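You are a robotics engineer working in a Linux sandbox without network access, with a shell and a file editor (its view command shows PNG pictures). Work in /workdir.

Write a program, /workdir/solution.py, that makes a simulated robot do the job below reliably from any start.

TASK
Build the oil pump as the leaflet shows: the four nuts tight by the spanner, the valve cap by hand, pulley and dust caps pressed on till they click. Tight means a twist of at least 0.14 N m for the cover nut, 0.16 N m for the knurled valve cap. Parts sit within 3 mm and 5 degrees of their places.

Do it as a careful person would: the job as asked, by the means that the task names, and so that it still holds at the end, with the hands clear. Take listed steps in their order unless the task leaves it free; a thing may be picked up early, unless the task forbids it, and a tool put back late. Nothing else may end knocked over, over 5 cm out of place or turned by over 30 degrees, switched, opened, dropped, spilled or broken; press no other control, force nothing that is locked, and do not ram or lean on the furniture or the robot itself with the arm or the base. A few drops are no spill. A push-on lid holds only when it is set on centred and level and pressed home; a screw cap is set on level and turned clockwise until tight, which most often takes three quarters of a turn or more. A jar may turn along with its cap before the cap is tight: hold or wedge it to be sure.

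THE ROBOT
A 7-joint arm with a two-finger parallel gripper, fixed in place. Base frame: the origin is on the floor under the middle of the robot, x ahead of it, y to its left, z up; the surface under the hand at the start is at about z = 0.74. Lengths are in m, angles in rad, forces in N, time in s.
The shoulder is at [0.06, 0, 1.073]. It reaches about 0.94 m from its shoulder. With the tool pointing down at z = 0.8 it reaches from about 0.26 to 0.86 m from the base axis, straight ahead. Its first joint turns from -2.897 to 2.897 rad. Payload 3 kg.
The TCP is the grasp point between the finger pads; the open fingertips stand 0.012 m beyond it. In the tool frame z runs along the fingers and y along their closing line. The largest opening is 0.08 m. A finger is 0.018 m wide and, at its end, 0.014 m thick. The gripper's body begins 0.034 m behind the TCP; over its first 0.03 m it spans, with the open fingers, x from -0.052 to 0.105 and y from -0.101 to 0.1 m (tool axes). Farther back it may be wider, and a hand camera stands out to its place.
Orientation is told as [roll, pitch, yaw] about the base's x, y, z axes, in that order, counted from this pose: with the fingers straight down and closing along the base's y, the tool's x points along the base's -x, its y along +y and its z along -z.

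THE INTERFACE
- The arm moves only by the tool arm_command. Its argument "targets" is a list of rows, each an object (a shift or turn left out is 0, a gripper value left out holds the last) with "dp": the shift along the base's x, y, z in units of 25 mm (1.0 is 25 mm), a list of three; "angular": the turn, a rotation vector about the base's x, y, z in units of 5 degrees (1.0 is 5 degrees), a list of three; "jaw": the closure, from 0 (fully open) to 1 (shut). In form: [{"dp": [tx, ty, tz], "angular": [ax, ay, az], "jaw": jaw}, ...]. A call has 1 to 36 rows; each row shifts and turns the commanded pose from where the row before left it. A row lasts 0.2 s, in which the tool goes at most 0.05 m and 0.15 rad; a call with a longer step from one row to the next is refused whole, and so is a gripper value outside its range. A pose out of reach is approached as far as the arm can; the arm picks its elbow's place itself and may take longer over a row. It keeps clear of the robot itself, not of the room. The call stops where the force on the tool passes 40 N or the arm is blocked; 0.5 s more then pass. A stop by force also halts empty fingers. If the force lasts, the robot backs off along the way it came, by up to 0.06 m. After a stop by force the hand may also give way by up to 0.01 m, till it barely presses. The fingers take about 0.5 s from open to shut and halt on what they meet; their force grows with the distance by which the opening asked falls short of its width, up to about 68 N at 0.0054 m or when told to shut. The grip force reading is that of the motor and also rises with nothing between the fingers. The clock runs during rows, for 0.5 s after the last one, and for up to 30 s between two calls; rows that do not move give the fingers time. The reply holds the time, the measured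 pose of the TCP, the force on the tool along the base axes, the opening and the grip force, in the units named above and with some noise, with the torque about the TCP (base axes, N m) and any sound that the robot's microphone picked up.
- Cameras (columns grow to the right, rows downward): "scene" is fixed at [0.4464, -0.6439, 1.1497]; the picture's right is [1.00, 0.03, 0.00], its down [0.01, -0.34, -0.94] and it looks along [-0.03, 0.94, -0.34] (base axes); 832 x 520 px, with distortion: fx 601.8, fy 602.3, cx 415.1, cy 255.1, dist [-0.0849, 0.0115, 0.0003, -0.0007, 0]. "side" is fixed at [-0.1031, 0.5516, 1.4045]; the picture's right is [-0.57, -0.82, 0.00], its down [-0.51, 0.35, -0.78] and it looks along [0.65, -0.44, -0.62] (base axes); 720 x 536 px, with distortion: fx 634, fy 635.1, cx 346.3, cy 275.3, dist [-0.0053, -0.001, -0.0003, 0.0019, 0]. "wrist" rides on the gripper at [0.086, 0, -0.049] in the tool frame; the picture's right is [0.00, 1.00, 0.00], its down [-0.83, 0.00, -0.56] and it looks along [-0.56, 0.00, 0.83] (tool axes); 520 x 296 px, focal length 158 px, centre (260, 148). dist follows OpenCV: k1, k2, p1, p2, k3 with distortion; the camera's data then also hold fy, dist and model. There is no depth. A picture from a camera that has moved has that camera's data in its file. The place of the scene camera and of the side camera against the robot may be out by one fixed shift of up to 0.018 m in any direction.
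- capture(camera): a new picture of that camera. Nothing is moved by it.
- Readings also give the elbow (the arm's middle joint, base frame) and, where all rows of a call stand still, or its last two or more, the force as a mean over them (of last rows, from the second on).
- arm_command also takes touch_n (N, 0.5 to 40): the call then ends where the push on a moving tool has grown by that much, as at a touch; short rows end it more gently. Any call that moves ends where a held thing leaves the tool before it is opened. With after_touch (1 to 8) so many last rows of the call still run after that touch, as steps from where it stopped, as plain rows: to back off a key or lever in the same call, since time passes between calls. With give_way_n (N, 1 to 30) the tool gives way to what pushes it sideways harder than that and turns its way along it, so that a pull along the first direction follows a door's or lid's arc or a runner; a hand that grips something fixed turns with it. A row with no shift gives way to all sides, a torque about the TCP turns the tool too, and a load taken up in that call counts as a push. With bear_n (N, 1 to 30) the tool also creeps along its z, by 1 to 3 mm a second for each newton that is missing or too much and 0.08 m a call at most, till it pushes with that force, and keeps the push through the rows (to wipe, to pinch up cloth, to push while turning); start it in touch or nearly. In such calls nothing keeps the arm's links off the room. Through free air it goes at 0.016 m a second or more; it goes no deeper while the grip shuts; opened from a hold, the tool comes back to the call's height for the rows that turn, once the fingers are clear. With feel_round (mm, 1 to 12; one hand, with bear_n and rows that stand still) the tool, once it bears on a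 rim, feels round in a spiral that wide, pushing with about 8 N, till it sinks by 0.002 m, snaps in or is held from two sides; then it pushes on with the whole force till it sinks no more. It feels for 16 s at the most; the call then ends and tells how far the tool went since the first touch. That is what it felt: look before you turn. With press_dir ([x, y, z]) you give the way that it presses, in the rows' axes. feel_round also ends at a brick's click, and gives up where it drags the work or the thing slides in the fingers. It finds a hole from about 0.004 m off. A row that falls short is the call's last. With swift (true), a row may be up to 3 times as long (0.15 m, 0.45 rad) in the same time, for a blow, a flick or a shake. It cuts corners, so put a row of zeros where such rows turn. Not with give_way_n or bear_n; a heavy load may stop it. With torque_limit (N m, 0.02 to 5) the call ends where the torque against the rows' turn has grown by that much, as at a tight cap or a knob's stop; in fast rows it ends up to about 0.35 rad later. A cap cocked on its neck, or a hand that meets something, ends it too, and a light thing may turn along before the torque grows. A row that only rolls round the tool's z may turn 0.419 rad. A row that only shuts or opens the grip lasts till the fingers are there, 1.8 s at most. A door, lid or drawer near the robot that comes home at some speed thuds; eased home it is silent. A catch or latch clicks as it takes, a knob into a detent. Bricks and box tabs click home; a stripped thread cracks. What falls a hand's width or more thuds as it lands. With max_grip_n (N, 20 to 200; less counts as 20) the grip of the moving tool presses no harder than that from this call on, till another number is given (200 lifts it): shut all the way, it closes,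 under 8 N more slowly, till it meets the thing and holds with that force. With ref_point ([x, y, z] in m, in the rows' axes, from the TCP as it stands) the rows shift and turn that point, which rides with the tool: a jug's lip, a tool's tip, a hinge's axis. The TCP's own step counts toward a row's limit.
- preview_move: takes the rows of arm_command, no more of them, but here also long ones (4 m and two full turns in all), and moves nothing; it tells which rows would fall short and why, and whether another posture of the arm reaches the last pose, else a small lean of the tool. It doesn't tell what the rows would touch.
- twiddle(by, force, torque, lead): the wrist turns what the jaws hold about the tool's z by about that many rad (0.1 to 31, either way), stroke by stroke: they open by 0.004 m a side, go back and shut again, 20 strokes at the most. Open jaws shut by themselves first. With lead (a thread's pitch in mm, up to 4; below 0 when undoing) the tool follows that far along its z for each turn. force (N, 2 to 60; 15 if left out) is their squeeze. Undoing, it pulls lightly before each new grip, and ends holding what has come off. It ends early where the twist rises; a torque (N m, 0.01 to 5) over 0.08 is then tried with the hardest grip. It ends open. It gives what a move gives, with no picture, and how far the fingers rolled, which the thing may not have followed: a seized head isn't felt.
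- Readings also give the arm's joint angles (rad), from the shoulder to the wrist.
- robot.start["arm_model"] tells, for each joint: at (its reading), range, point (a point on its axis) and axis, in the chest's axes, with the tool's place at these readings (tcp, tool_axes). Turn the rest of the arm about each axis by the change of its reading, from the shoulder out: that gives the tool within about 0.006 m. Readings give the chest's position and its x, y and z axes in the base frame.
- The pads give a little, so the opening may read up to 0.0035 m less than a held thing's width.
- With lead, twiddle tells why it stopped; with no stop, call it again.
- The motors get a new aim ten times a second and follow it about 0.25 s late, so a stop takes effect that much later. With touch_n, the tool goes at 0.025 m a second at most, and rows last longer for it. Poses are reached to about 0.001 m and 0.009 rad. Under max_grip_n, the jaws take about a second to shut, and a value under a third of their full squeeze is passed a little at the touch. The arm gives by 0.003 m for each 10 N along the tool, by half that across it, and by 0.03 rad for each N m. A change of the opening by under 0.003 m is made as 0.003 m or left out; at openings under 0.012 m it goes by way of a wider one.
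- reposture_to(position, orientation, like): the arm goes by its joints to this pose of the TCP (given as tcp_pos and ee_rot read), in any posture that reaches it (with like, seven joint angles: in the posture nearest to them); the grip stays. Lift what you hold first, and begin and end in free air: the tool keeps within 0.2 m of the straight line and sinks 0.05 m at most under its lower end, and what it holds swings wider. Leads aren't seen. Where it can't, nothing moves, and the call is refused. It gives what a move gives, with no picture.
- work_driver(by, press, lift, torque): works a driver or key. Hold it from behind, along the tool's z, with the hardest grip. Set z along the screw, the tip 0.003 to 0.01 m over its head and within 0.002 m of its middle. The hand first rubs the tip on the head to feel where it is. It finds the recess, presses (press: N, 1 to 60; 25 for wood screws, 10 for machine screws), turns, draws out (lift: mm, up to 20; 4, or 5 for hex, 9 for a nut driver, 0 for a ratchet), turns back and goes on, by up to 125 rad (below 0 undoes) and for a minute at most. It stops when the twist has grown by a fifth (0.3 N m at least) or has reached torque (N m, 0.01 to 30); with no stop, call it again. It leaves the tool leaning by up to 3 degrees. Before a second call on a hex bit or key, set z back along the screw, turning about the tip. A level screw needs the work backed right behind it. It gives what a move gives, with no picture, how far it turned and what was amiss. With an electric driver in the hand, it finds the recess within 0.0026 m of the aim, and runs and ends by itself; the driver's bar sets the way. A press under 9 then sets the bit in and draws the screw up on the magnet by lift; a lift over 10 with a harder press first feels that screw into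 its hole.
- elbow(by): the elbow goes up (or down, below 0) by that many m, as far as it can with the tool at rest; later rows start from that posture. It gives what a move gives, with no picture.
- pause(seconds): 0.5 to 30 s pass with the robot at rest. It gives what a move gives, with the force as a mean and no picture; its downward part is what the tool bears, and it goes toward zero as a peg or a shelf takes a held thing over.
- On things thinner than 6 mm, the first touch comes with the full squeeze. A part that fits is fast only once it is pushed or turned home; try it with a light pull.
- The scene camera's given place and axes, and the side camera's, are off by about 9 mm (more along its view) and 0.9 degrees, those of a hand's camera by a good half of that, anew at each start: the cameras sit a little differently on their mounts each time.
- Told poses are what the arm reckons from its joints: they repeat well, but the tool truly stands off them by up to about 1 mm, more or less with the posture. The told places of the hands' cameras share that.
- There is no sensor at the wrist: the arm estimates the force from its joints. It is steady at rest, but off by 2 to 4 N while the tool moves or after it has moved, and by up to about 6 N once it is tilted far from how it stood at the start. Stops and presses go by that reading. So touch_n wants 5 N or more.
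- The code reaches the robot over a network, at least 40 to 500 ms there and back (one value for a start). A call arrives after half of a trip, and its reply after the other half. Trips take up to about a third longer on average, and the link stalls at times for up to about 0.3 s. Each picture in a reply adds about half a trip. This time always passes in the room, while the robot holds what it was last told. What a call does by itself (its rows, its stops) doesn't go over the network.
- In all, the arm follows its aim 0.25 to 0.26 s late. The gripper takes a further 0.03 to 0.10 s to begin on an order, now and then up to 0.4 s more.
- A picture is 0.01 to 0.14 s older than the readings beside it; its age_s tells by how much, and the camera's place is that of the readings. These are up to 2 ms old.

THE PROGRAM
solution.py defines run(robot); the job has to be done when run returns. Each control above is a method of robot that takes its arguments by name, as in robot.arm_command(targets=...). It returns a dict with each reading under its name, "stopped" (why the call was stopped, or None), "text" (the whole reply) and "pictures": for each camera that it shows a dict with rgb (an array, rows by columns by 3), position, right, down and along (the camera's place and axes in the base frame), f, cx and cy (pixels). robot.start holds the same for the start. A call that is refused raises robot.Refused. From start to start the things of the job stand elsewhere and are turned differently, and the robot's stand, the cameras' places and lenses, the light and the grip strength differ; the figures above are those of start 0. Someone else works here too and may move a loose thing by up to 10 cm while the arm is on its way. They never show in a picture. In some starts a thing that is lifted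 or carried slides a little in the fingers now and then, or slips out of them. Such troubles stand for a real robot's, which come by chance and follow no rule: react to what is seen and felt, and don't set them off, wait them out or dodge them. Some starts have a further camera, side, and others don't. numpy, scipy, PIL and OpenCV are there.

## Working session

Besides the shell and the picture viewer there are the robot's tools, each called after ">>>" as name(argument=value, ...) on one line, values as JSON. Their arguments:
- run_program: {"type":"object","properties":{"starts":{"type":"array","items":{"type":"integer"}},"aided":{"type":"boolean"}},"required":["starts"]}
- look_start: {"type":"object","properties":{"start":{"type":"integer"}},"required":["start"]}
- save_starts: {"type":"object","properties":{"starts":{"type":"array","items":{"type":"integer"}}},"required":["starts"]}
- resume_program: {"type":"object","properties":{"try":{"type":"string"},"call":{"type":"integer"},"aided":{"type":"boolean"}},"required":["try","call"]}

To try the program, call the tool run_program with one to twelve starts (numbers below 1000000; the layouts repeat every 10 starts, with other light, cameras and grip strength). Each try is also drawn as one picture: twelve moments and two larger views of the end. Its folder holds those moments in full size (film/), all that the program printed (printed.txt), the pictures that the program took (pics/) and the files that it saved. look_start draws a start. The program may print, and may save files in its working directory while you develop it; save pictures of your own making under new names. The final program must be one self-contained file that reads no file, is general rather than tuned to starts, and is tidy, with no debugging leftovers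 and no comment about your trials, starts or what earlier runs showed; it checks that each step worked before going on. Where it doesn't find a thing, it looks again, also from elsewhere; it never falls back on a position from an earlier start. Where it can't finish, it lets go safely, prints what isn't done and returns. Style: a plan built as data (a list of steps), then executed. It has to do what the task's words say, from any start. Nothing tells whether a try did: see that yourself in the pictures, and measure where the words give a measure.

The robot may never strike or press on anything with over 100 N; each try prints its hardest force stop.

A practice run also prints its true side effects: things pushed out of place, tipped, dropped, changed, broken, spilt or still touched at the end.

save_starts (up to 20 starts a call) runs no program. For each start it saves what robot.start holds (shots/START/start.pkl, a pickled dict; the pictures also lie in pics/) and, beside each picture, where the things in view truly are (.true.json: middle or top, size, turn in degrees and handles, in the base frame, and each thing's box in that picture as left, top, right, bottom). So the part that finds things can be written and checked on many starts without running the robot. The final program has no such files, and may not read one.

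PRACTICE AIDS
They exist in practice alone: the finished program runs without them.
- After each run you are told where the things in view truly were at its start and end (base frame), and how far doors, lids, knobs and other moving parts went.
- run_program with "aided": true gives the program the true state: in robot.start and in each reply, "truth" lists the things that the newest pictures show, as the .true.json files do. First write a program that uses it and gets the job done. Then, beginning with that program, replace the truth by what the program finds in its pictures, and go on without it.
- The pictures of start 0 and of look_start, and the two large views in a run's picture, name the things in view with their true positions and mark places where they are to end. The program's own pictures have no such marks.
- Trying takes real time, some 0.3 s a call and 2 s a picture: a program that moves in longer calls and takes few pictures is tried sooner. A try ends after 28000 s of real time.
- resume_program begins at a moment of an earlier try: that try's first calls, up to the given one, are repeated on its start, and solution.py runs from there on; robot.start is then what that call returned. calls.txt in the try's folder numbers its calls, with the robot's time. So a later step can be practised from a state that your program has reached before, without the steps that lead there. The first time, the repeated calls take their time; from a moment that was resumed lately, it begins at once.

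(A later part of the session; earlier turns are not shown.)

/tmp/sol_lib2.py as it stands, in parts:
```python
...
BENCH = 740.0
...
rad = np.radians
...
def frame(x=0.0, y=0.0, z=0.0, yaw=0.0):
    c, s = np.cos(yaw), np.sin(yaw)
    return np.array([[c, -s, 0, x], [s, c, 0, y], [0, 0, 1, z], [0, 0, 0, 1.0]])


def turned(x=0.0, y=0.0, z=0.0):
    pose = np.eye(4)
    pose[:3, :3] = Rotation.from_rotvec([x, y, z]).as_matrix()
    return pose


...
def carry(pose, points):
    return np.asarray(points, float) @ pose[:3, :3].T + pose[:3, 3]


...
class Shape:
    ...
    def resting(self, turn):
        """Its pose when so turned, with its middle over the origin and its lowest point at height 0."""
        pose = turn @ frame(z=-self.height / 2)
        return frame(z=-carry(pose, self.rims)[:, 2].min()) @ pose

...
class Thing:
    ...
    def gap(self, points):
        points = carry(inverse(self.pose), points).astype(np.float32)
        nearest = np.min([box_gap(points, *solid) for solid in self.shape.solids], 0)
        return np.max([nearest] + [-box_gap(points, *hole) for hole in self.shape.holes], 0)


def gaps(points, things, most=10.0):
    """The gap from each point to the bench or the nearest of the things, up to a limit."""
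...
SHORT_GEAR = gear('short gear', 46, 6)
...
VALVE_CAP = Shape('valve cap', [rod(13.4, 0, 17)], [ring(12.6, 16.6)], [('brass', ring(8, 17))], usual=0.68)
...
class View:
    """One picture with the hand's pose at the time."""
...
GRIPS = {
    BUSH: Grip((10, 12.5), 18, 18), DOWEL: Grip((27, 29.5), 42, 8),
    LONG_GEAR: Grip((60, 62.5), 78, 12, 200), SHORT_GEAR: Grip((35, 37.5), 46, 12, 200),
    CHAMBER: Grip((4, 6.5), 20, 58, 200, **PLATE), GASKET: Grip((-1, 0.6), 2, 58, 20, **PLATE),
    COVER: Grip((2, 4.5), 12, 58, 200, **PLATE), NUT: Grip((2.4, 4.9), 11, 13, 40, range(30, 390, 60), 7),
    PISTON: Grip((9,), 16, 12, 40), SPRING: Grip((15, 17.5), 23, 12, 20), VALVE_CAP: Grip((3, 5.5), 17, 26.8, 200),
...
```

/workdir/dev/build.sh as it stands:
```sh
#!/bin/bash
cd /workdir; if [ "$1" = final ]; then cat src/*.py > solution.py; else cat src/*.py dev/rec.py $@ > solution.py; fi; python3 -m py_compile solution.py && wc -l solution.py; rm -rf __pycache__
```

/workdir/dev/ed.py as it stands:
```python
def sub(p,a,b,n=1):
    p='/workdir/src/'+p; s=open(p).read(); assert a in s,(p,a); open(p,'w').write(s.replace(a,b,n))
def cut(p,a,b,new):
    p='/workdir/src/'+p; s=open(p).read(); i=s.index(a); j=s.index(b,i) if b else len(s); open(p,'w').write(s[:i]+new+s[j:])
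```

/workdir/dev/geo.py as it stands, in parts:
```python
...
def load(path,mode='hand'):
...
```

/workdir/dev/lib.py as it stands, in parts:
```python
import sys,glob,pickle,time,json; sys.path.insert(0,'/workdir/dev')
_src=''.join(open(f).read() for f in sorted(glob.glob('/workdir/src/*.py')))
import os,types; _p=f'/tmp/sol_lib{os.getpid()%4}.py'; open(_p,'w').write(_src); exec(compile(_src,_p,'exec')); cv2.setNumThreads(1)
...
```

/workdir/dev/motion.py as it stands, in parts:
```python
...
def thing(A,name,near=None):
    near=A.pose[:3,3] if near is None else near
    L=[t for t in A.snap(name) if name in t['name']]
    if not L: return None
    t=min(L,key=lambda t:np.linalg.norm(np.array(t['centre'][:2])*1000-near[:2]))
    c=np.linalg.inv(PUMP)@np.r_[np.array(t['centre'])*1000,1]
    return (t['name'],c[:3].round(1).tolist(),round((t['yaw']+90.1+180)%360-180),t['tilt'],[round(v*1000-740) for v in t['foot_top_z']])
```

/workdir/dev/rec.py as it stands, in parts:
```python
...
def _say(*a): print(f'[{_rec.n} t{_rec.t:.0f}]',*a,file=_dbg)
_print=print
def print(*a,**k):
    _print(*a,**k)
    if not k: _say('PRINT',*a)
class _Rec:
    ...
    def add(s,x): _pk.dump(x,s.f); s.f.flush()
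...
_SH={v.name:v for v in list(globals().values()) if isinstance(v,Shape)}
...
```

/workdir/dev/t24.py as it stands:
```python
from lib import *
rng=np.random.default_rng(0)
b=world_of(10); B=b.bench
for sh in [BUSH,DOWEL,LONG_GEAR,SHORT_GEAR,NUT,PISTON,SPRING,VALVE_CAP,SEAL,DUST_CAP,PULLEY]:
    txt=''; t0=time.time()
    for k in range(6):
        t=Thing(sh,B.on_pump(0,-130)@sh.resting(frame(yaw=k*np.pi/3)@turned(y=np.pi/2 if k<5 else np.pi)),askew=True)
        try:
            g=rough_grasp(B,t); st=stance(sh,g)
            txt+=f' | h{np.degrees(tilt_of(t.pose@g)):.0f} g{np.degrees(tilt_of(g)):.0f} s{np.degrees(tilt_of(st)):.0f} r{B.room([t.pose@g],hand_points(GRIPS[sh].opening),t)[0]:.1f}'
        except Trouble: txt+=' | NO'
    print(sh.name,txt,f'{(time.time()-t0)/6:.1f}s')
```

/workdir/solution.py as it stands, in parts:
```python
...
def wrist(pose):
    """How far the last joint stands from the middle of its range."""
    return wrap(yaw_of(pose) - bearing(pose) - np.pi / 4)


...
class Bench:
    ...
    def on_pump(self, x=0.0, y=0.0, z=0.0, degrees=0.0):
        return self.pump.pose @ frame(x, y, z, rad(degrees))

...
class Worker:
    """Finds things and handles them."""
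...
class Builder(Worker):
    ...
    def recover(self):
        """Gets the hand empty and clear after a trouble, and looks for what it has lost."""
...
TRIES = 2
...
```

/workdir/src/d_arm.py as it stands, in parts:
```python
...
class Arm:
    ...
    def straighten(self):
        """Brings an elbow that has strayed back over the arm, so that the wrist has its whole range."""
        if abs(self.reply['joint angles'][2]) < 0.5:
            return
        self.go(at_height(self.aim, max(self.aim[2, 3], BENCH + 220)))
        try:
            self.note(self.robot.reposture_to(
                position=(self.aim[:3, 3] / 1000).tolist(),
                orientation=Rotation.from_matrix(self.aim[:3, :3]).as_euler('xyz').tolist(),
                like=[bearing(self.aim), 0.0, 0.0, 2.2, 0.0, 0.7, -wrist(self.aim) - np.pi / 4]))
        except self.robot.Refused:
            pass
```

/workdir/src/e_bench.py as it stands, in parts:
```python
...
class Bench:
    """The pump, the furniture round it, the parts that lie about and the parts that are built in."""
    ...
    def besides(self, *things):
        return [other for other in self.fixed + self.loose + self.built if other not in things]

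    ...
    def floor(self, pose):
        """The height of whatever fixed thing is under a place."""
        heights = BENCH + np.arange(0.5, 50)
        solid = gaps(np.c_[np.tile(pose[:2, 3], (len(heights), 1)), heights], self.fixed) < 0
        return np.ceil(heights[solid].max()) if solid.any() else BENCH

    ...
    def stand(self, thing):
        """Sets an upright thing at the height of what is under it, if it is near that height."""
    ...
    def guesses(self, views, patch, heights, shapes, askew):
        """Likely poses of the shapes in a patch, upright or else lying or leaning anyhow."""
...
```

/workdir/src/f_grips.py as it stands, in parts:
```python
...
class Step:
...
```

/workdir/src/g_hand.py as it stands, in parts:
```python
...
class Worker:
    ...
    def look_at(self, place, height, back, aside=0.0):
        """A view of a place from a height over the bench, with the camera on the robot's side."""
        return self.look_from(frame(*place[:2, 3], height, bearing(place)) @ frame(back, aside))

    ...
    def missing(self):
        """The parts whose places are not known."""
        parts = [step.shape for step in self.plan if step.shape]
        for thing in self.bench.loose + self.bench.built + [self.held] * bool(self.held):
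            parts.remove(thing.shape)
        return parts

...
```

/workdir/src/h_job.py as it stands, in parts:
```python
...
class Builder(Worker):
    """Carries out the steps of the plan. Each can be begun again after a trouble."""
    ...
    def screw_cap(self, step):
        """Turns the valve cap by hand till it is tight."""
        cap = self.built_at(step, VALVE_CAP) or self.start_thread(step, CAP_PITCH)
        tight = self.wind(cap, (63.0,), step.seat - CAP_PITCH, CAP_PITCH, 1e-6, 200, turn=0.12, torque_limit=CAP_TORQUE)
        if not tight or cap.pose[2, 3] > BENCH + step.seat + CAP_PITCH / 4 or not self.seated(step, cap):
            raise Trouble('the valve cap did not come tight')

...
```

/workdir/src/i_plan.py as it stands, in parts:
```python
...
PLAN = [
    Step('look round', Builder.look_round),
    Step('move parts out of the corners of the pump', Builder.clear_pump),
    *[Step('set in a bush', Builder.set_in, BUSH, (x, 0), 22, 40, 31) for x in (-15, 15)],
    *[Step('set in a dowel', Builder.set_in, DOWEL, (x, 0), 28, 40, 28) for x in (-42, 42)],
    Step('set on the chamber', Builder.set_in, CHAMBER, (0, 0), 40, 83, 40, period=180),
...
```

```bash
cd /workdir && sed -i 's/b=world_of(10); B=b.bench/b=world_of(10); B=b.bench; B.loose=[]; B.fixed=B.fixed[1:]/; s/B.on_pump(0,-130)/B.on_pump(0,0)/' dev/t24.py && python3 dev/t24.py
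```

```text
bush  | h20 g70 s15 r6.3 | h20 g70 s15 r6.3 | h20 g70 s15 r6.3 | h20 g70 s15 r6.3 | h20 g70 s15 r6.3 | h0 g0 s0 r10.0 0.5s
dowel  | h50 g40 s0 r1.0 | h50 g40 s0 r1.0 | h50 g40 s0 r1.0 | h50 g40 s0 r1.0 | h50 g40 s0 r1.0 | h0 g0 s0 r10.0 0.4s
long gear  | h30 g60 s5 r10.0 | h30 g60 s5 r10.0 | h30 g60 s5 r10.0 | h30 g60 s5 r10.0 | h30 g60 s5 r10.0 | NO 0.3s
short gear  | h30 g60 s6 r9.8 | h30 g60 s6 r9.8 | h50 g40 s0 r10.0 | h50 g40 s0 r10.0 | h30 g60 s6 r9.8 | NO 0.4s
nut  | h20 g70 s16 r5.1 | h20 g70 s16 r5.1 | h20 g70 s16 r5.1 | h20 g70 s16 r5.1 | h20 g70 s16 r5.1 | h0 g0 s0 r9.0 0.5s
piston  | h20 g70 s18 r5.0 | h20 g70 s18 r5.0 | h20 g70 s18 r5.0 | h20 g70 s18 r5.0 | h20 g70 s18 r5.0 | h0 g0 s0 r6.0 0.5s
spring  | h20 g70 s17 r5.0 | h20 g70 s17 r5.0 | h20 g70 s17 r5.0 | h20 g70 s17 r5.0 | h20 g70 s17 r5.0 | h0 g0 s0 r10.0 0.4s
valve cap  | h20 g70 s15 r10.0 | h20 g70 s15 r10.0 | h20 g70 s15 r10.0 | h20 g70 s15 r10.0 | h20 g70 s15 r10.0 | NO 0.4s
seal  | h20 g70 s16 r10.0 | h20 g70 s16 r10.0 | h20 g70 s16 r10.0 | h20 g70 s16 r10.0 | h20 g70 s16 r10.0 | h0 g0 s0 r6.0 0.6s
dust cap  | h20 g70 s15 r6.3 | h20 g70 s15 r6.3 | h20 g70 s15 r6.3 | h20 g70 s15 r6.3 | h20 g70 s15 r6.3 | NO 0.4s
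pulley  | h30 g60 s8 r10.0 | h30 g60 s8 r10.0 | h30 g60 s8 r10.0 | h30 g60 s8 r10.0 | h30 g60 s8 r10.0 | NO 0.4s
```

```bash
cd /workdir && cat >> dev/rec.py <<'E'
import os as _os
_START=int(''.join(c for c in _os.getcwd().split('start')[-1] if c.isdigit()) or 0) if 'start' in _os.getcwd() else -1
_say0=lambda *a:print(*a,file=_dbg)
_say0('cwd',_os.getcwd())
E
cat > dev/inject.py <<'E'

# ---- dev: drops made on purpose, to try the recovery (starts from 500 on)
if _START>=500:
    _rng=np.random.default_rng(_START); _todo=[None]; TRIES=3
    _SKIP={12,13,14,16,17,18,19}
    _c2=carry_out
    def carry_out(b,step):
        k=_k[0]
        if k in _SKIP: _k[0]+=1; return True
        _todo[0]=k if step.shape and k!=15 or k==20 else None
        if k==15: _c2(b,step); b.move(b.bench.on_pump(0,60,120,180 if abs(wrist(b.bench.on_pump(0,60,120,180)))<2.5 else 90)); return True
        ok=_c2(b,step)
        if not ok:
            _say('FAILED',k,step.name); print('FAILED',k)
            try: b.recover(step)
            except Trouble: pass
        return True
    _mv=Worker.move
    def move(s,goal,width=None):
        if s.held and _todo[0] is not None:
            _todo[0]=None; real=s.arm.robot
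            class R:
                Refused=real.Refused
                def arm_command(q,targets,**k):
                    i=int(_rng.integers(1,len(targets))); rows=[dict(r) for r in targets[:i+2]]; rows[i]['jaw']=max(0,1-(s.arm.width+8)/80)
                    r=real.arm_command(targets=rows,**k); h=r.get('heard')
                    r=real.arm_command(targets=[{'jaw':1.0}]); r['stopped']='the held thing left the tool'
                    _say('INJECTED drop of',s.held.shape.name,'row',i,'of',len(targets),h); return r
            s.arm.robot=R()
            try: return _mv(s,goal,width)
            finally: s.arm.robot=real
        return _mv(s,goal,width)
    Worker.move=move
    def _wind(s,thing,heights,depth,*a,**k):
        return _w0(s,thing,heights,depth,*a,**k)
E
head -3 runs/044_start36/calls.txt; cat > /tmp/cwd.py <<'E'
import os,sys
def run(robot):
    print(os.getcwd(), sys.argv, {k:v for k,v in robot.start.items() if k in('t',)}, os.listdir('.'))
E
cp /tmp/cwd.py solution.py
```

```text
1 2.7 s arm_command
2 3.0 s capture
3 5.5 s arm_command
```

>>> run_program(starts=[30])

```text
start 30: the program ran to its end; ended at 0 s after 0 calls; force stops 0; side effects: none; picture: runs/045_start30/film.png
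truly, at the start (base frame, m): bronze bush middle [0.61, 0.187, 0.749], turned 179.0 degrees; dowel pin middle [0.356, -0.103, 0.765], turned -85.0 degrees; bronze bush middle [0.646, 0.154, 0.749], turned -109.0 degrees; dowel pin middle [0.361, -0.155, 0.765], turned -85.0 degrees; shaft seal middle [0.582, -0.002, 0.745], turned -87.0 degrees; gear chamber middle [0.353, 0.446, 0.764], turned -96.0 degrees; copper gasket middle [0.452, 0.436, 0.767], turned -96.0 degrees; pump cover middle [0.557, 0.426, 0.764], turned -96.0 degrees; long-shaft gear middle [0.404, 0.104, 0.779], turned -151.0 degrees; short-shaft gear middle [0.325, 0.126, 0.763], turned 132.0 degrees; valve piston middle [0.359, 0.238, 0.748], turned -173.0 degrees; valve spring middle [0.51, -0.141, 0.765], turned -85.0 degrees; cover nut middle [0.406, -0.099, 0.759], turned -85.0 degrees; cover nut middle [0.411, -0.15, 0.759], turned -85.0 degrees; cover nut middle [0.462, 0.058, 0.755], turned 43.0 degrees; cover nut middle [0.46, -0.146, 0.759], turned -85.0 degrees
truly, at the end (base frame, m): bronze bush middle [0.61, 0.187, 0.749], turned 179.0 degrees; dowel pin middle [0.356, -0.103, 0.765], turned -85.0 degrees; bronze bush middle [0.646, 0.154, 0.749], turned -109.0 degrees; dowel pin middle [0.361, -0.155, 0.765], turned -85.0 degrees; shaft seal middle [0.582, -0.002, 0.745], turned -87.0 degrees; gear chamber middle [0.353, 0.446, 0.764], turned -96.0 degrees; copper gasket middle [0.452, 0.436, 0.767], turned -96.0 degrees; pump cover middle [0.557, 0.426, 0.764], turned -96.0 degrees; long-shaft gear middle [0.404, 0.104, 0.779], turned -151.0 degrees; short-shaft gear middle [0.325, 0.126, 0.763], turned 132.0 degrees; valve piston middle [0.359, 0.238, 0.748], turned -173.0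 degrees; valve spring middle [0.51, -0.141, 0.765], turned -85.0 degrees; cover nut middle [0.406, -0.099, 0.759], turned -85.0 degrees; cover nut middle [0.411, -0.15, 0.759], turned -85.0 degrees; cover nut middle [0.462, 0.058, 0.755], turned 43.0 degrees; cover nut middle [0.46, -0.146, 0.759], turned -85.0 degrees
```

```bash
cd /workdir && sed -i '/^    def _wind/,$d' dev/inject.py && sed -i '/^_say0/d' dev/rec.py && dev/build.sh dev/inject.py
```

```text
1780 solution.py
```

>>> run_program(starts=[43,44,45,47,500,501,502,508], aided=true)

```text
start 43: the program ran to its end; ended at 73 s after 66 calls; force stops 0; side effects: none; picture: runs/046_start43/film.png
truly, at the start (base frame, m): bronze bush middle [0.724, 0.442, 0.763], turned -91.0 degrees; dowel pin middle [0.463, 0.045, 0.765], turned -92.0 degrees; bronze bush middle [0.496, 0.221, 0.749], turned 92.0 degrees; dowel pin middle [0.461, -0.007, 0.765], turned -92.0 degrees; shaft seal middle [0.687, 0.284, 0.745], turned 22.0 degrees; gear chamber middle [0.503, 0.533, 0.764], turned -91.0 degrees; copper gasket middle [0.603, 0.531, 0.767], turned -91.0 degrees; pump cover middle [0.708, 0.529, 0.764], turned -91.0 degrees; long-shaft gear middle [0.506, 0.272, 0.779], turned -73.0 degrees; short-shaft gear middle [0.395, 0.182, 0.763], turned -58.0 degrees; valve piston middle [0.441, 0.268, 0.748], turned -139.0 degrees; valve spring middle [0.773, -0.024, 0.751], turned 66.0 degrees; cover nut middle [0.444, 0.233, 0.745], turned 113.0 degrees; cover nut middle [0.511, -0.01, 0.759], turned -92.0 degrees; cover nut middle [0.563, 0.04, 0.759], turned -92.0 degrees; cover nut middle [0.561, -0.012, 0.759], turned -92.0 degrees
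truly, at the end (base frame, m): bronze bush middle [0.724, 0.442, 0.763], turned -91.0 degrees; dowel pin middle [0.463, 0.045, 0.765], turned -92.0 degrees; bronze bush middle [0.496, 0.221, 0.749], turned 92.0 degrees; dowel pin middle [0.461, -0.007, 0.765], turned -92.0 degrees; shaft seal middle [0.687, 0.284, 0.745], turned 22.0 degrees; gear chamber middle [0.503, 0.533, 0.764], turned -91.0 degrees; copper gasket middle [0.603, 0.531, 0.767], turned -91.0 degrees; pump cover middle [0.708, 0.529, 0.764], turned -91.0 degrees; long-shaft gear middle [0.506, 0.272, 0.779], turned -73.0 degrees; short-shaft gear middle [0.395, 0.182, 0.763], turned -58.0 degrees; valve piston middle [0.441, 0.268, 0.748], turned -139.0 degrees; valve spring middle [0.773, -0.024, 0.751], turned 66.0 degrees; cover nut middle [0.444, 0.233, 0.745], turned 113.0 degrees; cover nut middle [0.511, -0.01, 0.759], turned -92.0 degrees; cover nut middle [0.563, 0.04, 0.759], turned -92.0 degrees; cover nut middle [0.561, -0.012, 0.759], turned -92.0 degrees
h(step, self.goal_of(step)), frame(z=step.entry - step.release + 4)
                 ~~~~~~~~~~^^^^^^^^^^^^^^^^^^^^^^^^^^
  File "solution.py", line 1292, in fetch
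    thing, views = self.find(step.shape)
                   ~~~~~~~~~^^^^^^^^^^^^
  File "solution.py", line 1140, in find
    views = self.visit(thing)
  File "solution.py", line 1670, in g
    r=f(s,*a,**k); return r
  File "solution.py", line 1116, in visit
    views = [self.look_at(place, height, *spot) for spot in ([(50, 45), (50, -45)] * thing.askew + [(70, 0)])]
                                                             ~~~~~~~~~~~~~~~~~~~~~~^~~~~~~~~~~~~
TypeError: can't multiply sequence by non-int of type 'numpy.bool'

start 44: the program ran to its end; ended at 79 s after 68 calls; force stops 0; side effects: none; picture: runs/046_start44/film.png
truly, at the start (base frame, m): bronze bush middle [0.255, 0.436, 0.749], turned -83.0 degrees; dowel pin middle [0.332, 0.33, 0.765], turned -53.0 degrees; bronze bush middle [0.108, 0.412, 0.749], turned 50.0 degrees; dowel pin middle [0.363, 0.288, 0.765], turned -53.0 degrees; shaft seal middle [0.371, 0.545, 0.745], turned -152.0 degrees; gear chamber middle [-0.046, 0.66, 0.764], turned -50.0 degrees; copper gasket middle [0.03, 0.725, 0.767], turned -50.0 degrees; pump cover middle [0.11, 0.793, 0.764], turned -49.0 degrees; long-shaft gear middle [0.172, 0.45, 0.779], turned 105.0 degrees; short-shaft gear middle [0.079, 0.622, 0.767], turned -50.0 degrees; valve piston middle [0.292, 0.634, 0.748], turned 5.0 degrees; valve spring middle [0.403, 0.629, 0.751], turned 117.0 degrees; cover nut middle [0.176, 0.38, 0.745], turned -99.0 degrees; cover nut middle [0.403, 0.318, 0.759], turned -53.0 degrees; cover nut middle [0.412, 0.39, 0.759], turned -53.0 degrees; cover nut middle [0.443, 0.348, 0.759], turned -53.0 degrees
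truly, at the end (base frame, m): bronze bush middle [0.255, 0.436, 0.749], turned -83.0 degrees; dowel pin middle [0.332, 0.33, 0.765], turned -53.0 degrees; bronze bush middle [0.108, 0.412, 0.749], turned 50.0 degrees; dowel pin middle [0.363, 0.288, 0.765], turned -53.0 degrees; shaft seal middle [0.371, 0.545, 0.745], turned -152.0 degrees; gear chamber middle [-0.046, 0.66, 0.764], turned -50.0 degrees; copper gasket middle [0.03, 0.725, 0.767], turned -50.0 degrees; pump cover middle [0.11, 0.793, 0.764], turned -49.0 degrees; long-shaft gear middle [0.172, 0.45, 0.779], turned 105.0 degrees; short-shaft gear middle [0.079, 0.622, 0.767], turned -50.0 degrees; valve piston middle [0.292, 0.634, 0.748], turned 5.0 degrees; valve spring middle [0.403, 0.629, 0.751], turned 117.0 degrees; cover nut middle [0.176, 0.38, 0.745], turned -99.0 degrees; cover nut middle [0.403, 0.318, 0.759], turned -53.0 degrees; cover nut middle [0.412, 0.39, 0.759], turned -53.0 degrees; cover nut middle [0.443, 0.348, 0.759], turned -53.0 degrees
h(step, self.goal_of(step)), frame(z=step.entry - step.release + 4)
                 ~~~~~~~~~~^^^^^^^^^^^^^^^^^^^^^^^^^^
  File "solution.py", line 1292, in fetch
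    thing, views = self.find(step.shape)
                   ~~~~~~~~~^^^^^^^^^^^^
  File "solution.py", line 1140, in find
    views = self.visit(thing)
  File "solution.py", line 1670, in g
    r=f(s,*a,**k); return r
  File "solution.py", line 1116, in visit
    views = [self.look_at(place, height, *spot) for spot in ([(50, 45), (50, -45)] * thing.askew + [(70, 0)])]
                                                             ~~~~~~~~~~~~~~~~~~~~~~^~~~~~~~~~~~~
TypeError: can't multiply sequence by non-int of type 'numpy.bool'

start 45: the program ran to its end; ended at 98 s after 68 calls; force stops 0; side effects: none; picture: runs/046_start45/film.png
truly, at the start (base frame, m): bronze bush middle [0.152, 0.77, 0.763], turned -48.0 degrees; dowel pin middle [0.316, 0.336, 0.765], turned -37.0 degrees; bronze bush middle [0.162, 0.572, 0.759], turned -88.0 degrees; dowel pin middle [0.358, 0.304, 0.765], turned -37.0 degrees; shaft seal middle [0.361, 0.678, 0.745], turned 26.0 degrees; gear chamber middle [-0.072, 0.687, 0.764], turned -48.0 degrees; copper gasket middle [0.003, 0.754, 0.767], turned -48.0 degrees; pump cover middle [0.081, 0.823, 0.764], turned -48.0 degrees; long-shaft gear middle [0.307, 0.621, 0.779], turned 53.0 degrees; short-shaft gear middle [0.16, 0.449, 0.763], turned -35.0 degrees; valve piston middle [0.19, 0.399, 0.748], turned 80.0 degrees; valve spring middle [0.086, 0.5, 0.751], turned 56.0 degrees; cover nut middle [0.347, 0.376, 0.759], turned -37.0 degrees; cover nut middle [0.388, 0.344, 0.759], turned -37.0 degrees; cover nut middle [0.277, 0.512, 0.755], turned -53.0 degrees; cover nut middle [0.418, 0.384, 0.759], turned -37.0 degrees
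truly, at the end (base frame, m): bronze bush middle [0.152, 0.77, 0.763], turned -48.0 degrees; dowel pin middle [0.316, 0.336, 0.765], turned -37.0 degrees; bronze bush middle [0.162, 0.572, 0.759], turned -88.0 degrees; dowel pin middle [0.358, 0.304, 0.765], turned -37.0 degrees; shaft seal middle [0.361, 0.678, 0.745], turned 26.0 degrees; gear chamber middle [-0.072, 0.687, 0.764], turned -48.0 degrees; copper gasket middle [0.003, 0.754, 0.767], turned -48.0 degrees; pump cover middle [0.081, 0.823, 0.764], turned -48.0 degrees; long-shaft gear middle [0.307, 0.621, 0.779], turned 53.0 degrees; short-shaft gear middle [0.16, 0.449, 0.763], turned -35.0 degrees; valve piston middle [0.19, 0.399, 0.748], turned 80.0 degrees; valve spring middle [0.086, 0.5, 0.751], turned 56.0 degrees; cover nut middle [0.347, 0.376, 0.759], turned -37.0 degrees; cover nut middle [0.388, 0.344, 0.759], turned -37.0 degrees; cover nut middle [0.277, 0.512, 0.755], turned -53.0 degrees; cover nut middle [0.418, 0.384, 0.759], turned -37.0 degrees
out(builder, step):
           ~~~~~~~~~^^^^^^^^^^^^^^^
  File "solution.py", line 1707, in carry_out
    return _carry(b,step)
  File "solution.py", line 1611, in carry_out
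    step.action(builder, step)
    ~~~~~~~~~~~^^^^^^^^^^^^^^^
  File "solution.py", line 1285, in clear_pump
    views = self.visit(things[0])
  File "solution.py", line 1670, in g
    r=f(s,*a,**k); return r
  File "solution.py", line 1116, in visit
    views = [self.look_at(place, height, *spot) for spot in ([(50, 45), (50, -45)] * thing.askew + [(70, 0)])]
                                                             ~~~~~~~~~~~~~~~~~~~~~~^~~~~~~~~~~~~
TypeError: can't multiply sequence by non-int of type 'numpy.bool'

start 47: the program ran to its end; ended at 66 s after 68 calls; force stops 0; side effects: none; picture: runs/046_start47/film.png
truly, at the start (base frame, m): bronze bush middle [0.27, 0.743, 0.763], turned -43.0 degrees; dowel pin middle [0.397, 0.235, 0.765], turned -32.0 degrees; bronze bush middle [0.243, 0.513, 0.759], turned -160.0 degrees; dowel pin middle [0.441, 0.208, 0.765], turned -32.0 degrees; shaft seal middle [0.257, 0.335, 0.745], turned -35.0 degrees; gear chamber middle [0.163, 0.424, 0.75], turned 17.0 degrees; copper gasket middle [0.123, 0.712, 0.767], turned -43.0 degrees; pump cover middle [0.194, 0.789, 0.764], turned -43.0 degrees; long-shaft gear middle [0.132, 0.561, 0.783], turned -43.0 degrees; short-shaft gear middle [0.31, 0.378, 0.763], turned 168.0 degrees; valve piston middle [0.483, 0.588, 0.748], turned 61.0 degrees; valve spring middle [0.378, 0.594, 0.751], turned -134.0 degrees; cover nut middle [0.423, 0.278, 0.759], turned -32.0 degrees; cover nut middle [0.467, 0.25, 0.759], turned -32.0 degrees; cover nut middle [0.363, 0.416, 0.755], turned 29.0 degrees; cover nut middle [0.494, 0.292, 0.759], turned -32.0 degrees
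truly, at the end (base frame, m): bronze bush middle [0.27, 0.743, 0.763], turned -43.0 degrees; dowel pin middle [0.397, 0.235, 0.765], turned -32.0 degrees; bronze bush middle [0.243, 0.513, 0.759], turned -160.0 degrees; dowel pin middle [0.441, 0.208, 0.765], turned -32.0 degrees; shaft seal middle [0.257, 0.335, 0.745], turned -35.0 degrees; gear chamber middle [0.163, 0.424, 0.75], turned 17.0 degrees; copper gasket middle [0.123, 0.712, 0.767], turned -43.0 degrees; pump cover middle [0.194, 0.789, 0.764], turned -43.0 degrees; long-shaft gear middle [0.132, 0.561, 0.783], turned -43.0 degrees; short-shaft gear middle [0.31, 0.378, 0.763], turned 168.0 degrees; valve piston middle [0.483, 0.588, 0.748], turned 61.0 degrees; valve spring middle [0.378, 0.594, 0.751], turned -134.0 degrees; cover nut middle [0.423, 0.278, 0.759], turned -32.0 degrees; cover nut middle [0.467, 0.25, 0.759], turned -32.0 degrees; cover nut middle [0.363, 0.416, 0.755], turned 29.0 degrees; cover nut middle [0.494, 0.292, 0.759], turned -32.0 degrees
out(builder, step):
           ~~~~~~~~~^^^^^^^^^^^^^^^
  File "solution.py", line 1707, in carry_out
    return _carry(b,step)
  File "solution.py", line 1611, in carry_out
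    step.action(builder, step)
    ~~~~~~~~~~~^^^^^^^^^^^^^^^
  File "solution.py", line 1285, in clear_pump
    views = self.visit(things[0])
  File "solution.py", line 1670, in g
    r=f(s,*a,**k); return r
  File "solution.py", line 1116, in visit
    views = [self.look_at(place, height, *spot) for spot in ([(50, 45), (50, -45)] * thing.askew + [(70, 0)])]
                                                             ~~~~~~~~~~~~~~~~~~~~~~^~~~~~~~~~~~~
TypeError: can't multiply sequence by non-int of type 'numpy.bool'

start 500: the program ran to its end; ended at 71 s after 66 calls; force stops 0; side effects: none; picture: runs/046_start500/film.png
truly, at the start (base frame, m): bronze bush middle [0.61, 0.187, 0.749], turned 179.0 degrees; dowel pin middle [0.356, -0.103, 0.765], turned -85.0 degrees; bronze bush middle [0.646, 0.154, 0.749], turned -109.0 degrees; dowel pin middle [0.361, -0.155, 0.765], turned -85.0 degrees; shaft seal middle [0.582, -0.002, 0.745], turned -87.0 degrees; gear chamber middle [0.353, 0.446, 0.764], turned -96.0 degrees; copper gasket middle [0.452, 0.436, 0.767], turned -96.0 degrees; pump cover middle [0.557, 0.426, 0.764], turned -96.0 degrees; long-shaft gear middle [0.404, 0.104, 0.779], turned -151.0 degrees; short-shaft gear middle [0.325, 0.126, 0.763], turned 132.0 degrees; valve piston middle [0.359, 0.238, 0.748], turned -173.0 degrees; valve spring middle [0.51, -0.141, 0.765], turned -85.0 degrees; cover nut middle [0.406, -0.099, 0.759], turned -85.0 degrees; cover nut middle [0.411, -0.15, 0.759], turned -85.0 degrees; cover nut middle [0.462, 0.058, 0.755], turned 43.0 degrees; cover nut middle [0.46, -0.146, 0.759], turned -85.0 degrees
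truly, at the end (base frame, m): bronze bush middle [0.61, 0.187, 0.749], turned 179.0 degrees; dowel pin middle [0.356, -0.103, 0.765], turned -85.0 degrees; bronze bush middle [0.646, 0.154, 0.749], turned -109.0 degrees; dowel pin middle [0.361, -0.155, 0.765], turned -85.0 degrees; shaft seal middle [0.582, -0.002, 0.745], turned -87.0 degrees; gear chamber middle [0.353, 0.446, 0.764], turned -96.0 degrees; copper gasket middle [0.452, 0.436, 0.767], turned -96.0 degrees; pump cover middle [0.557, 0.426, 0.764], turned -96.0 degrees; long-shaft gear middle [0.404, 0.104, 0.779], turned -151.0 degrees; short-shaft gear middle [0.325, 0.126, 0.763], turned 132.0 degrees; valve piston middle [0.359, 0.238, 0.748], turned -173.0 degrees; valve spring middle [0.51, -0.141, 0.765], turned -85.0 degrees; cover nut middle [0.406, -0.099, 0.759], turned -85.0 degrees; cover nut middle [0.411, -0.15, 0.759], turned -85.0 degrees; cover nut middle [0.462, 0.058, 0.755], turned 43.0 degrees; cover nut middle [0.46, -0.146, 0.759], turned -85.0 degrees
olution.py", line 1759, in carry_out
    ok=_c2(b,step)
  File "solution.py", line 1707, in carry_out
    return _carry(b,step)
  File "solution.py", line 1611, in carry_out
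    step.action(builder, step)
    ~~~~~~~~~~~^^^^^^^^^^^^^^^
  File "solution.py", line 1285, in clear_pump
    views = self.visit(things[0])
  File "solution.py", line 1670, in g
    r=f(s,*a,**k); return r
  File "solution.py", line 1116, in visit
    views = [self.look_at(place, height, *spot) for spot in ([(50, 45), (50, -45)] * thing.askew + [(70, 0)])]
                                                             ~~~~~~~~~~~~~~~~~~~~~~^~~~~~~~~~~~~
TypeError: can't multiply sequence by non-int of type 'numpy.bool'

start 501: the program ran to its end; ended at 82 s after 70 calls; force stops 0; side effects: none; picture: runs/046_start501/film.png
truly, at the start (base frame, m): bronze bush middle [0.559, 0.029, 0.749], turned 125.0 degrees; dowel pin middle [0.331, -0.173, 0.765], turned -131.0 degrees; bronze bush middle [0.706, -0.175, 0.749], turned 93.0 degrees; dowel pin middle [0.296, -0.212, 0.765], turned -131.0 degrees; shaft seal middle [0.541, -0.165, 0.755], turned -139.0 degrees; gear chamber middle [0.748, 0.157, 0.764], turned -138.0 degrees; copper gasket middle [0.815, 0.082, 0.767], turned -138.0 degrees; pump cover middle [0.885, 0.004, 0.764], turned -138.0 degrees; long-shaft gear middle [0.468, -0.035, 0.779], turned 45.0 degrees; short-shaft gear middle [0.681, -0.243, 0.763], turned -40.0 degrees; valve piston middle [0.496, -0.088, 0.748], turned -50.0 degrees; valve spring middle [0.469, -0.105, 0.751], turned -87.0 degrees; cover nut middle [0.416, -0.071, 0.745], turned 152.0 degrees; cover nut middle [0.334, -0.245, 0.759], turned -131.0 degrees; cover nut middle [0.406, -0.239, 0.759], turned -131.0 degrees; cover nut middle [0.371, -0.278, 0.759], turned -131.0 degrees
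truly, at the end (base frame, m): bronze bush middle [0.559, 0.029, 0.749], turned 125.0 degrees; dowel pin middle [0.331, -0.173, 0.765], turned -131.0 degrees; bronze bush middle [0.706, -0.175, 0.749], turned 93.0 degrees; dowel pin middle [0.296, -0.212, 0.765], turned -131.0 degrees; shaft seal middle [0.541, -0.165, 0.755], turned -139.0 degrees; gear chamber middle [0.748, 0.157, 0.764], turned -138.0 degrees; copper gasket middle [0.815, 0.082, 0.767], turned -138.0 degrees; pump cover middle [0.885, 0.004, 0.764], turned -138.0 degrees; long-shaft gear middle [0.468, -0.035, 0.779], turned 45.0 degrees; short-shaft gear middle [0.681, -0.243, 0.763], turned -40.0 degrees; valve piston middle [0.496, -0.088, 0.748], turned -50.0 degrees; valve spring middle [0.469, -0.105, 0.751], turned -87.0 degrees; cover nut middle [0.416, -0.071, 0.745], turned 152.0 degrees; cover nut middle [0.334, -0.245, 0.759], turned -131.0 degrees; cover nut middle [0.406, -0.239, 0.759], turned -131.0 degrees; cover nut middle [0.371, -0.278, 0.759], turned -131.0 degrees
h(step, self.goal_of(step)), frame(z=step.entry - step.release + 4)
                 ~~~~~~~~~~^^^^^^^^^^^^^^^^^^^^^^^^^^
  File "solution.py", line 1292, in fetch
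    thing, views = self.find(step.shape)
                   ~~~~~~~~~^^^^^^^^^^^^
  File "solution.py", line 1140, in find
    views = self.visit(thing)
  File "solution.py", line 1670, in g
    r=f(s,*a,**k); return r
  File "solution.py", line 1116, in visit
    views = [self.look_at(place, height, *spot) for spot in ([(50, 45), (50, -45)] * thing.askew + [(70, 0)])]
                                                             ~~~~~~~~~~~~~~~~~~~~~~^~~~~~~~~~~~~
TypeError: can't multiply sequence by non-int of type 'numpy.bool'

start 502: the program ran to its end; ended at 78 s after 66 calls; force stops 0; side effects: none; picture: runs/046_start502/film.png
truly, at the start (base frame, m): bronze bush middle [0.623, 0.42, 0.763], turned -89.0 degrees; dowel pin middle [0.358, 0.016, 0.765], turned -88.0 degrees; bronze bush middle [0.415, 0.245, 0.749], turned 75.0 degrees; dowel pin middle [0.36, -0.036, 0.765], turned -88.0 degrees; shaft seal middle [0.418, 0.089, 0.745], turned 160.0 degrees; gear chamber middle [0.399, 0.505, 0.764], turned -89.0 degrees; copper gasket middle [0.499, 0.506, 0.767], turned -89.0 degrees; pump cover middle [0.604, 0.507, 0.764], turned -89.0 degrees; long-shaft gear middle [0.594, 0.231, 0.779], turned 73.0 degrees; short-shaft gear middle [0.338, 0.225, 0.763], turned 140.0 degrees; valve piston middle [0.705, 0.212, 0.748], turned 122.0 degrees; valve spring middle [0.357, 0.11, 0.751], turned -161.0 degrees; cover nut middle [0.396, 0.161, 0.745], turned 112.0 degrees; cover nut middle [0.41, -0.034, 0.759], turned -88.0 degrees; cover nut middle [0.535, 0.138, 0.755], turned -107.0 degrees; cover nut middle [0.46, -0.032, 0.759], turned -88.0 degrees
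truly, at the end (base frame, m): bronze bush middle [0.623, 0.42, 0.763], turned -89.0 degrees; dowel pin middle [0.358, 0.016, 0.765], turned -88.0 degrees; bronze bush middle [0.415, 0.245, 0.749], turned 75.0 degrees; dowel pin middle [0.36, -0.036, 0.765], turned -88.0 degrees; shaft seal middle [0.418, 0.089, 0.745], turned 160.0 degrees; gear chamber middle [0.399, 0.505, 0.764], turned -89.0 degrees; copper gasket middle [0.499, 0.506, 0.767], turned -89.0 degrees; pump cover middle [0.604, 0.507, 0.764], turned -89.0 degrees; long-shaft gear middle [0.594, 0.231, 0.779], turned 73.0 degrees; short-shaft gear middle [0.338, 0.225, 0.763], turned 140.0 degrees; valve piston middle [0.705, 0.212, 0.748], turned 122.0 degrees; valve spring middle [0.357, 0.11, 0.751], turned -161.0 degrees; cover nut middle [0.396, 0.161, 0.745], turned 112.0 degrees; cover nut middle [0.41, -0.034, 0.759], turned -88.0 degrees; cover nut middle [0.535, 0.138, 0.755], turned -107.0 degrees; cover nut middle [0.46, -0.032, 0.759], turned -88.0 degrees
olution.py", line 1759, in carry_out
    ok=_c2(b,step)
  File "solution.py", line 1707, in carry_out
    return _carry(b,step)
  File "solution.py", line 1611, in carry_out
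    step.action(builder, step)
    ~~~~~~~~~~~^^^^^^^^^^^^^^^
  File "solution.py", line 1285, in clear_pump
    views = self.visit(things[0])
  File "solution.py", line 1670, in g
    r=f(s,*a,**k); return r
  File "solution.py", line 1116, in visit
    views = [self.look_at(place, height, *spot) for spot in ([(50, 45), (50, -45)] * thing.askew + [(70, 0)])]
                                                             ~~~~~~~~~~~~~~~~~~~~~~^~~~~~~~~~~~~
TypeError: can't multiply sequence by non-int of type 'numpy.bool'

start 508: the program ran to its end; ended at 87 s after 68 calls; force stops 0; side effects: none; picture: runs/046_start508/film.png
truly, at the start (base frame, m): bronze bush middle [-0.001, 0.44, 0.749], turned 106.0 degrees; dowel pin middle [0.304, 0.307, 0.765], turned -46.0 degrees; bronze bush middle [0.307, 0.495, 0.759], turned 64.0 degrees; dowel pin middle [0.34, 0.269, 0.765], turned -46.0 degrees; shaft seal middle [0.21, 0.357, 0.745], turned 126.0 degrees; gear chamber middle [-0.052, 0.65, 0.764], turned -43.0 degrees; copper gasket middle [0.016, 0.723, 0.767], turned -43.0 degrees; pump cover middle [0.088, 0.799, 0.764], turned -43.0 degrees; long-shaft gear middle [0.185, 0.457, 0.779], turned -79.0 degrees; short-shaft gear middle [0.275, 0.59, 0.763], turned 28.0 degrees; valve piston middle [0.13, 0.387, 0.748], turned -134.0 degrees; valve spring middle [0.313, 0.622, 0.751], turned -31.0 degrees; cover nut middle [0.154, 0.354, 0.745], turned -91.0 degrees; cover nut middle [0.377, 0.303, 0.759], turned -46.0 degrees; cover nut middle [0.248, 0.447, 0.755], turned -85.0 degrees; cover nut middle [0.413, 0.338, 0.759], turned -46.0 degrees
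truly, at the end (base frame, m): bronze bush middle [-0.001, 0.44, 0.749], turned 106.0 degrees; dowel pin middle [0.304, 0.307, 0.765], turned -46.0 degrees; bronze bush middle [0.307, 0.495, 0.759], turned 64.0 degrees; dowel pin middle [0.34, 0.269, 0.765], turned -46.0 degrees; shaft seal middle [0.21, 0.357, 0.745], turned 126.0 degrees; gear chamber middle [-0.052, 0.65, 0.764], turned -43.0 degrees; copper gasket middle [0.016, 0.723, 0.767], turned -43.0 degrees; pump cover middle [0.088, 0.799, 0.764], turned -43.0 degrees; long-shaft gear middle [0.185, 0.457, 0.779], turned -79.0 degrees; short-shaft gear middle [0.275, 0.59, 0.763], turned 28.0 degrees; valve piston middle [0.13, 0.387, 0.748], turned -134.0 degrees; valve spring middle [0.313, 0.622, 0.751], turned -31.0 degrees; cover nut middle [0.154, 0.354, 0.745], turned -91.0 degrees; cover nut middle [0.377, 0.303, 0.759], turned -46.0 degrees; cover nut middle [0.248, 0.447, 0.755], turned -85.0 degrees; cover nut middle [0.413, 0.338, 0.759], turned -46.0 degrees
olution.py", line 1759, in carry_out
    ok=_c2(b,step)
  File "solution.py", line 1707, in carry_out
    return _carry(b,step)
  File "solution.py", line 1611, in carry_out
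    step.action(builder, step)
    ~~~~~~~~~~~^^^^^^^^^^^^^^^
  File "solution.py", line 1285, in clear_pump
    views = self.visit(things[0])
  File "solution.py", line 1670, in g
    r=f(s,*a,**k); return r
  File "solution.py", line 1116, in visit
    views = [self.look_at(place, height, *spot) for spot in ([(50, 45), (50, -45)] * thing.askew + [(70, 0)])]
                                                             ~~~~~~~~~~~~~~~~~~~~~~^~~~~~~~~~~~~
TypeError: can't multiply sequence by non-int of type 'numpy.bool'
```

```bash
cd /workdir && python3 - <<'E'
import sys; sys.path.insert(0,'/workdir/dev')
from ed import *
sub('g_hand.py',"""        views = [self.look_at(place, height, *spot) for spot in ([(50, 45), (50, -45)] * thing.askew + [(70, 0)])]
""","""        spots = [(50, 45), (50, -45), (70, 0)] if thing.askew else [(70, 0)]
        views = [self.look_at(place, height, *spot) for spot in spots]
""")
E
cat > dev/dry.py <<'E'
"""dry run against a kinematic stand-in: catches coding errors only.  usage: dry.py WORLD [drop seed]"""
import sys,glob,os,pickle,time,tempfile
W=int(sys.argv[1]); SEED=int(sys.argv[2]) if len(sys.argv)>2 else None
d=tempfile.mkdtemp(); os.makedirs(d+'/x_start1'); os.chdir(d+'/x_start1')
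src=''.join(open(f).read() for f in sorted(glob.glob('/workdir/src/*.py'))+['/workdir/dev/rec.py']); open('/tmp/dry_src.py','w').write(src)
exec(compile(src,'/tmp/dry_src.py','exec'))
rng=np.random.default_rng(SEED); B=[None]; dropped=set(); fallen=[]
def judge(views,thing,others=()): return 1.0
def fit(views,thing,*a,**k): thing.score=1.0; return thing
def best_fit(views,guesses,*a,**k):
    t=guesses[len(guesses)//2-6 if len(guesses)>100 else 0]; t.score=1.0 if len(guesses)<100 else 0.1; return t
View.develop=lambda s:setattr(s,'clear',np.ones((296,520),np.uint8))
def look_round(s,step):
    L,M,Wh=pickle.load(open(f'/workdir/dev/worlds/world{W}.pkl','rb')); T=[Thing(_SH[n],p) for n,p in L]
    s.bench=Bench(T[0]); s.bench.fixed=T[:4]; s.bench.loose=T[4:]; B[0]=s
    for q in s.missing(): s.bench.loose.append(Thing(q,s.bench.on_pump(121,9)@q.resting(turned(y=rad(45))),1,True))
PLAN[0]=Step('look',look_round)
def take_stock(s,views,c,hx,hy,wanted):
    while fallen:
        t=fallen.pop(); sh=t.shape; p=t.pose
        for _ in range(200):
            t.pose=frame(*p[:2,3]+rng.normal(0,15+_,2),0); t.pose[2,3]=s.floor(t.pose)
            t.pose=t.pose@sh.resting(frame(yaw=rng.uniform(0,6.28))@turned(y=0 if sh.flat or sh.radius>sh.height*.9 and sh is not SHORT_GEAR else np.pi/2))
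            if gaps(carry(t.pose,sh.rims)+[0,0,.3],s.besides()).min()>0: break
        s.stand(t); s.loose.append(t)
Bench.take_stock=take_stock
_seated=Builder.seated
Builder.seated=lambda s,st,t:(setattr(t,'score',0) if t in fallen else _seated(s,st,t))
class Fake:
    class Refused(Exception): pass
    def __init__(s): s.T=frame(440,-200,1100); s.w=80; s.t=0; s.start=s.reply(); s.turns=0
    def reply(s,**k):
        return {**dict(t=s.t,tcp_pos=(s.T[:3,3]/1000).tolist(),ee_rot=Rotation.from_matrix(s.T[:3,:3]).as_euler('xyz').tolist(),gripper_width=s.w/1000,contact_force=[0,0,0],torque=[0,0,1.],stopped=None),'joint angles':[0]*7,**k}
    def capture(s,camera): return dict(pictures=dict(wrist=dict(rgb=np.zeros((2,2,3),np.uint8),f=158,cx=260,cy=148)))
    def arm_command(s,targets,**k):
        b=B[0]; assert 1<=len(targets)<=36; s.t+=.2*len(targets)+.8
        if k.get('touch_n') and targets[0]['dp'][2]>0.01: return s.reply(stopped='touch')
        for i,r in enumerate(targets):
            assert np.linalg.norm(r['dp'])<=2.001 and np.linalg.norm(r['angular'])*rad(5)<=(.419 if np.linalg.norm(r['dp'])<.1 else .1501),r
            p=s.T[:3,3]+np.array(r['dp'])*25; s.T=turned(*np.array(r['angular'])*rad(5))@s.T; s.T[:3,3]=p
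            if 'jaw' in r:
                s.w=80*(1-r['jaw'])
                if s.w==0: s.w=GRIPS[min(b.bench.loose+b.bench.built,key=lambda t:t.gap(carry(s.T,[[0,0,-11]]))[0]).shape].width-.5
            if SEED is not None and b and b.held and len(targets)>9 and not k and i==len(targets)//2 and _k[0] not in dropped:
                dropped.add(_k[0]); s.w=0; fallen.append(b.held); return s.reply(stopped='the held thing left the tool')
        if 'torque_limit' in k and min(t.pose[2,3] for t in b.bench.built if t.shape is VALVE_CAP)<BENCH+46.2: return s.reply(stopped='torque')
        return s.reply(**(dict(heard='snap') if 'bear_n' in k else {}))
f=Fake(); t0=time.time(); run(f); _print('world',W,'time',round(f.t),'calls',_rec.n,'cpu',round(time.time()-t0)); os.system('cp dbg.txt /tmp/dry_dbg.txt; grep dbg dbg.txt | head -5; rm -r '+d)
E
python3 dev/dry.py 10; python3 dev/dry.py 16 1 | grep -v slipped
```

```text
screw on the valve cap: the valve cap is not on its thread
screw on the valve cap: the valve cap is not on its thread
screw on the valve cap: the valve cap is not on its thread
screw on the valve cap: the valve cap is not on its thread
not done: screw on the valve cap
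world 10 time 1190 calls 797 cpu 4
set in a bush: the hand has no room
set in a bush: the hand has no room
set in a bush: the hand has no room
not done: set in a bush
world 16 time 225 calls 181 cpu 8
```

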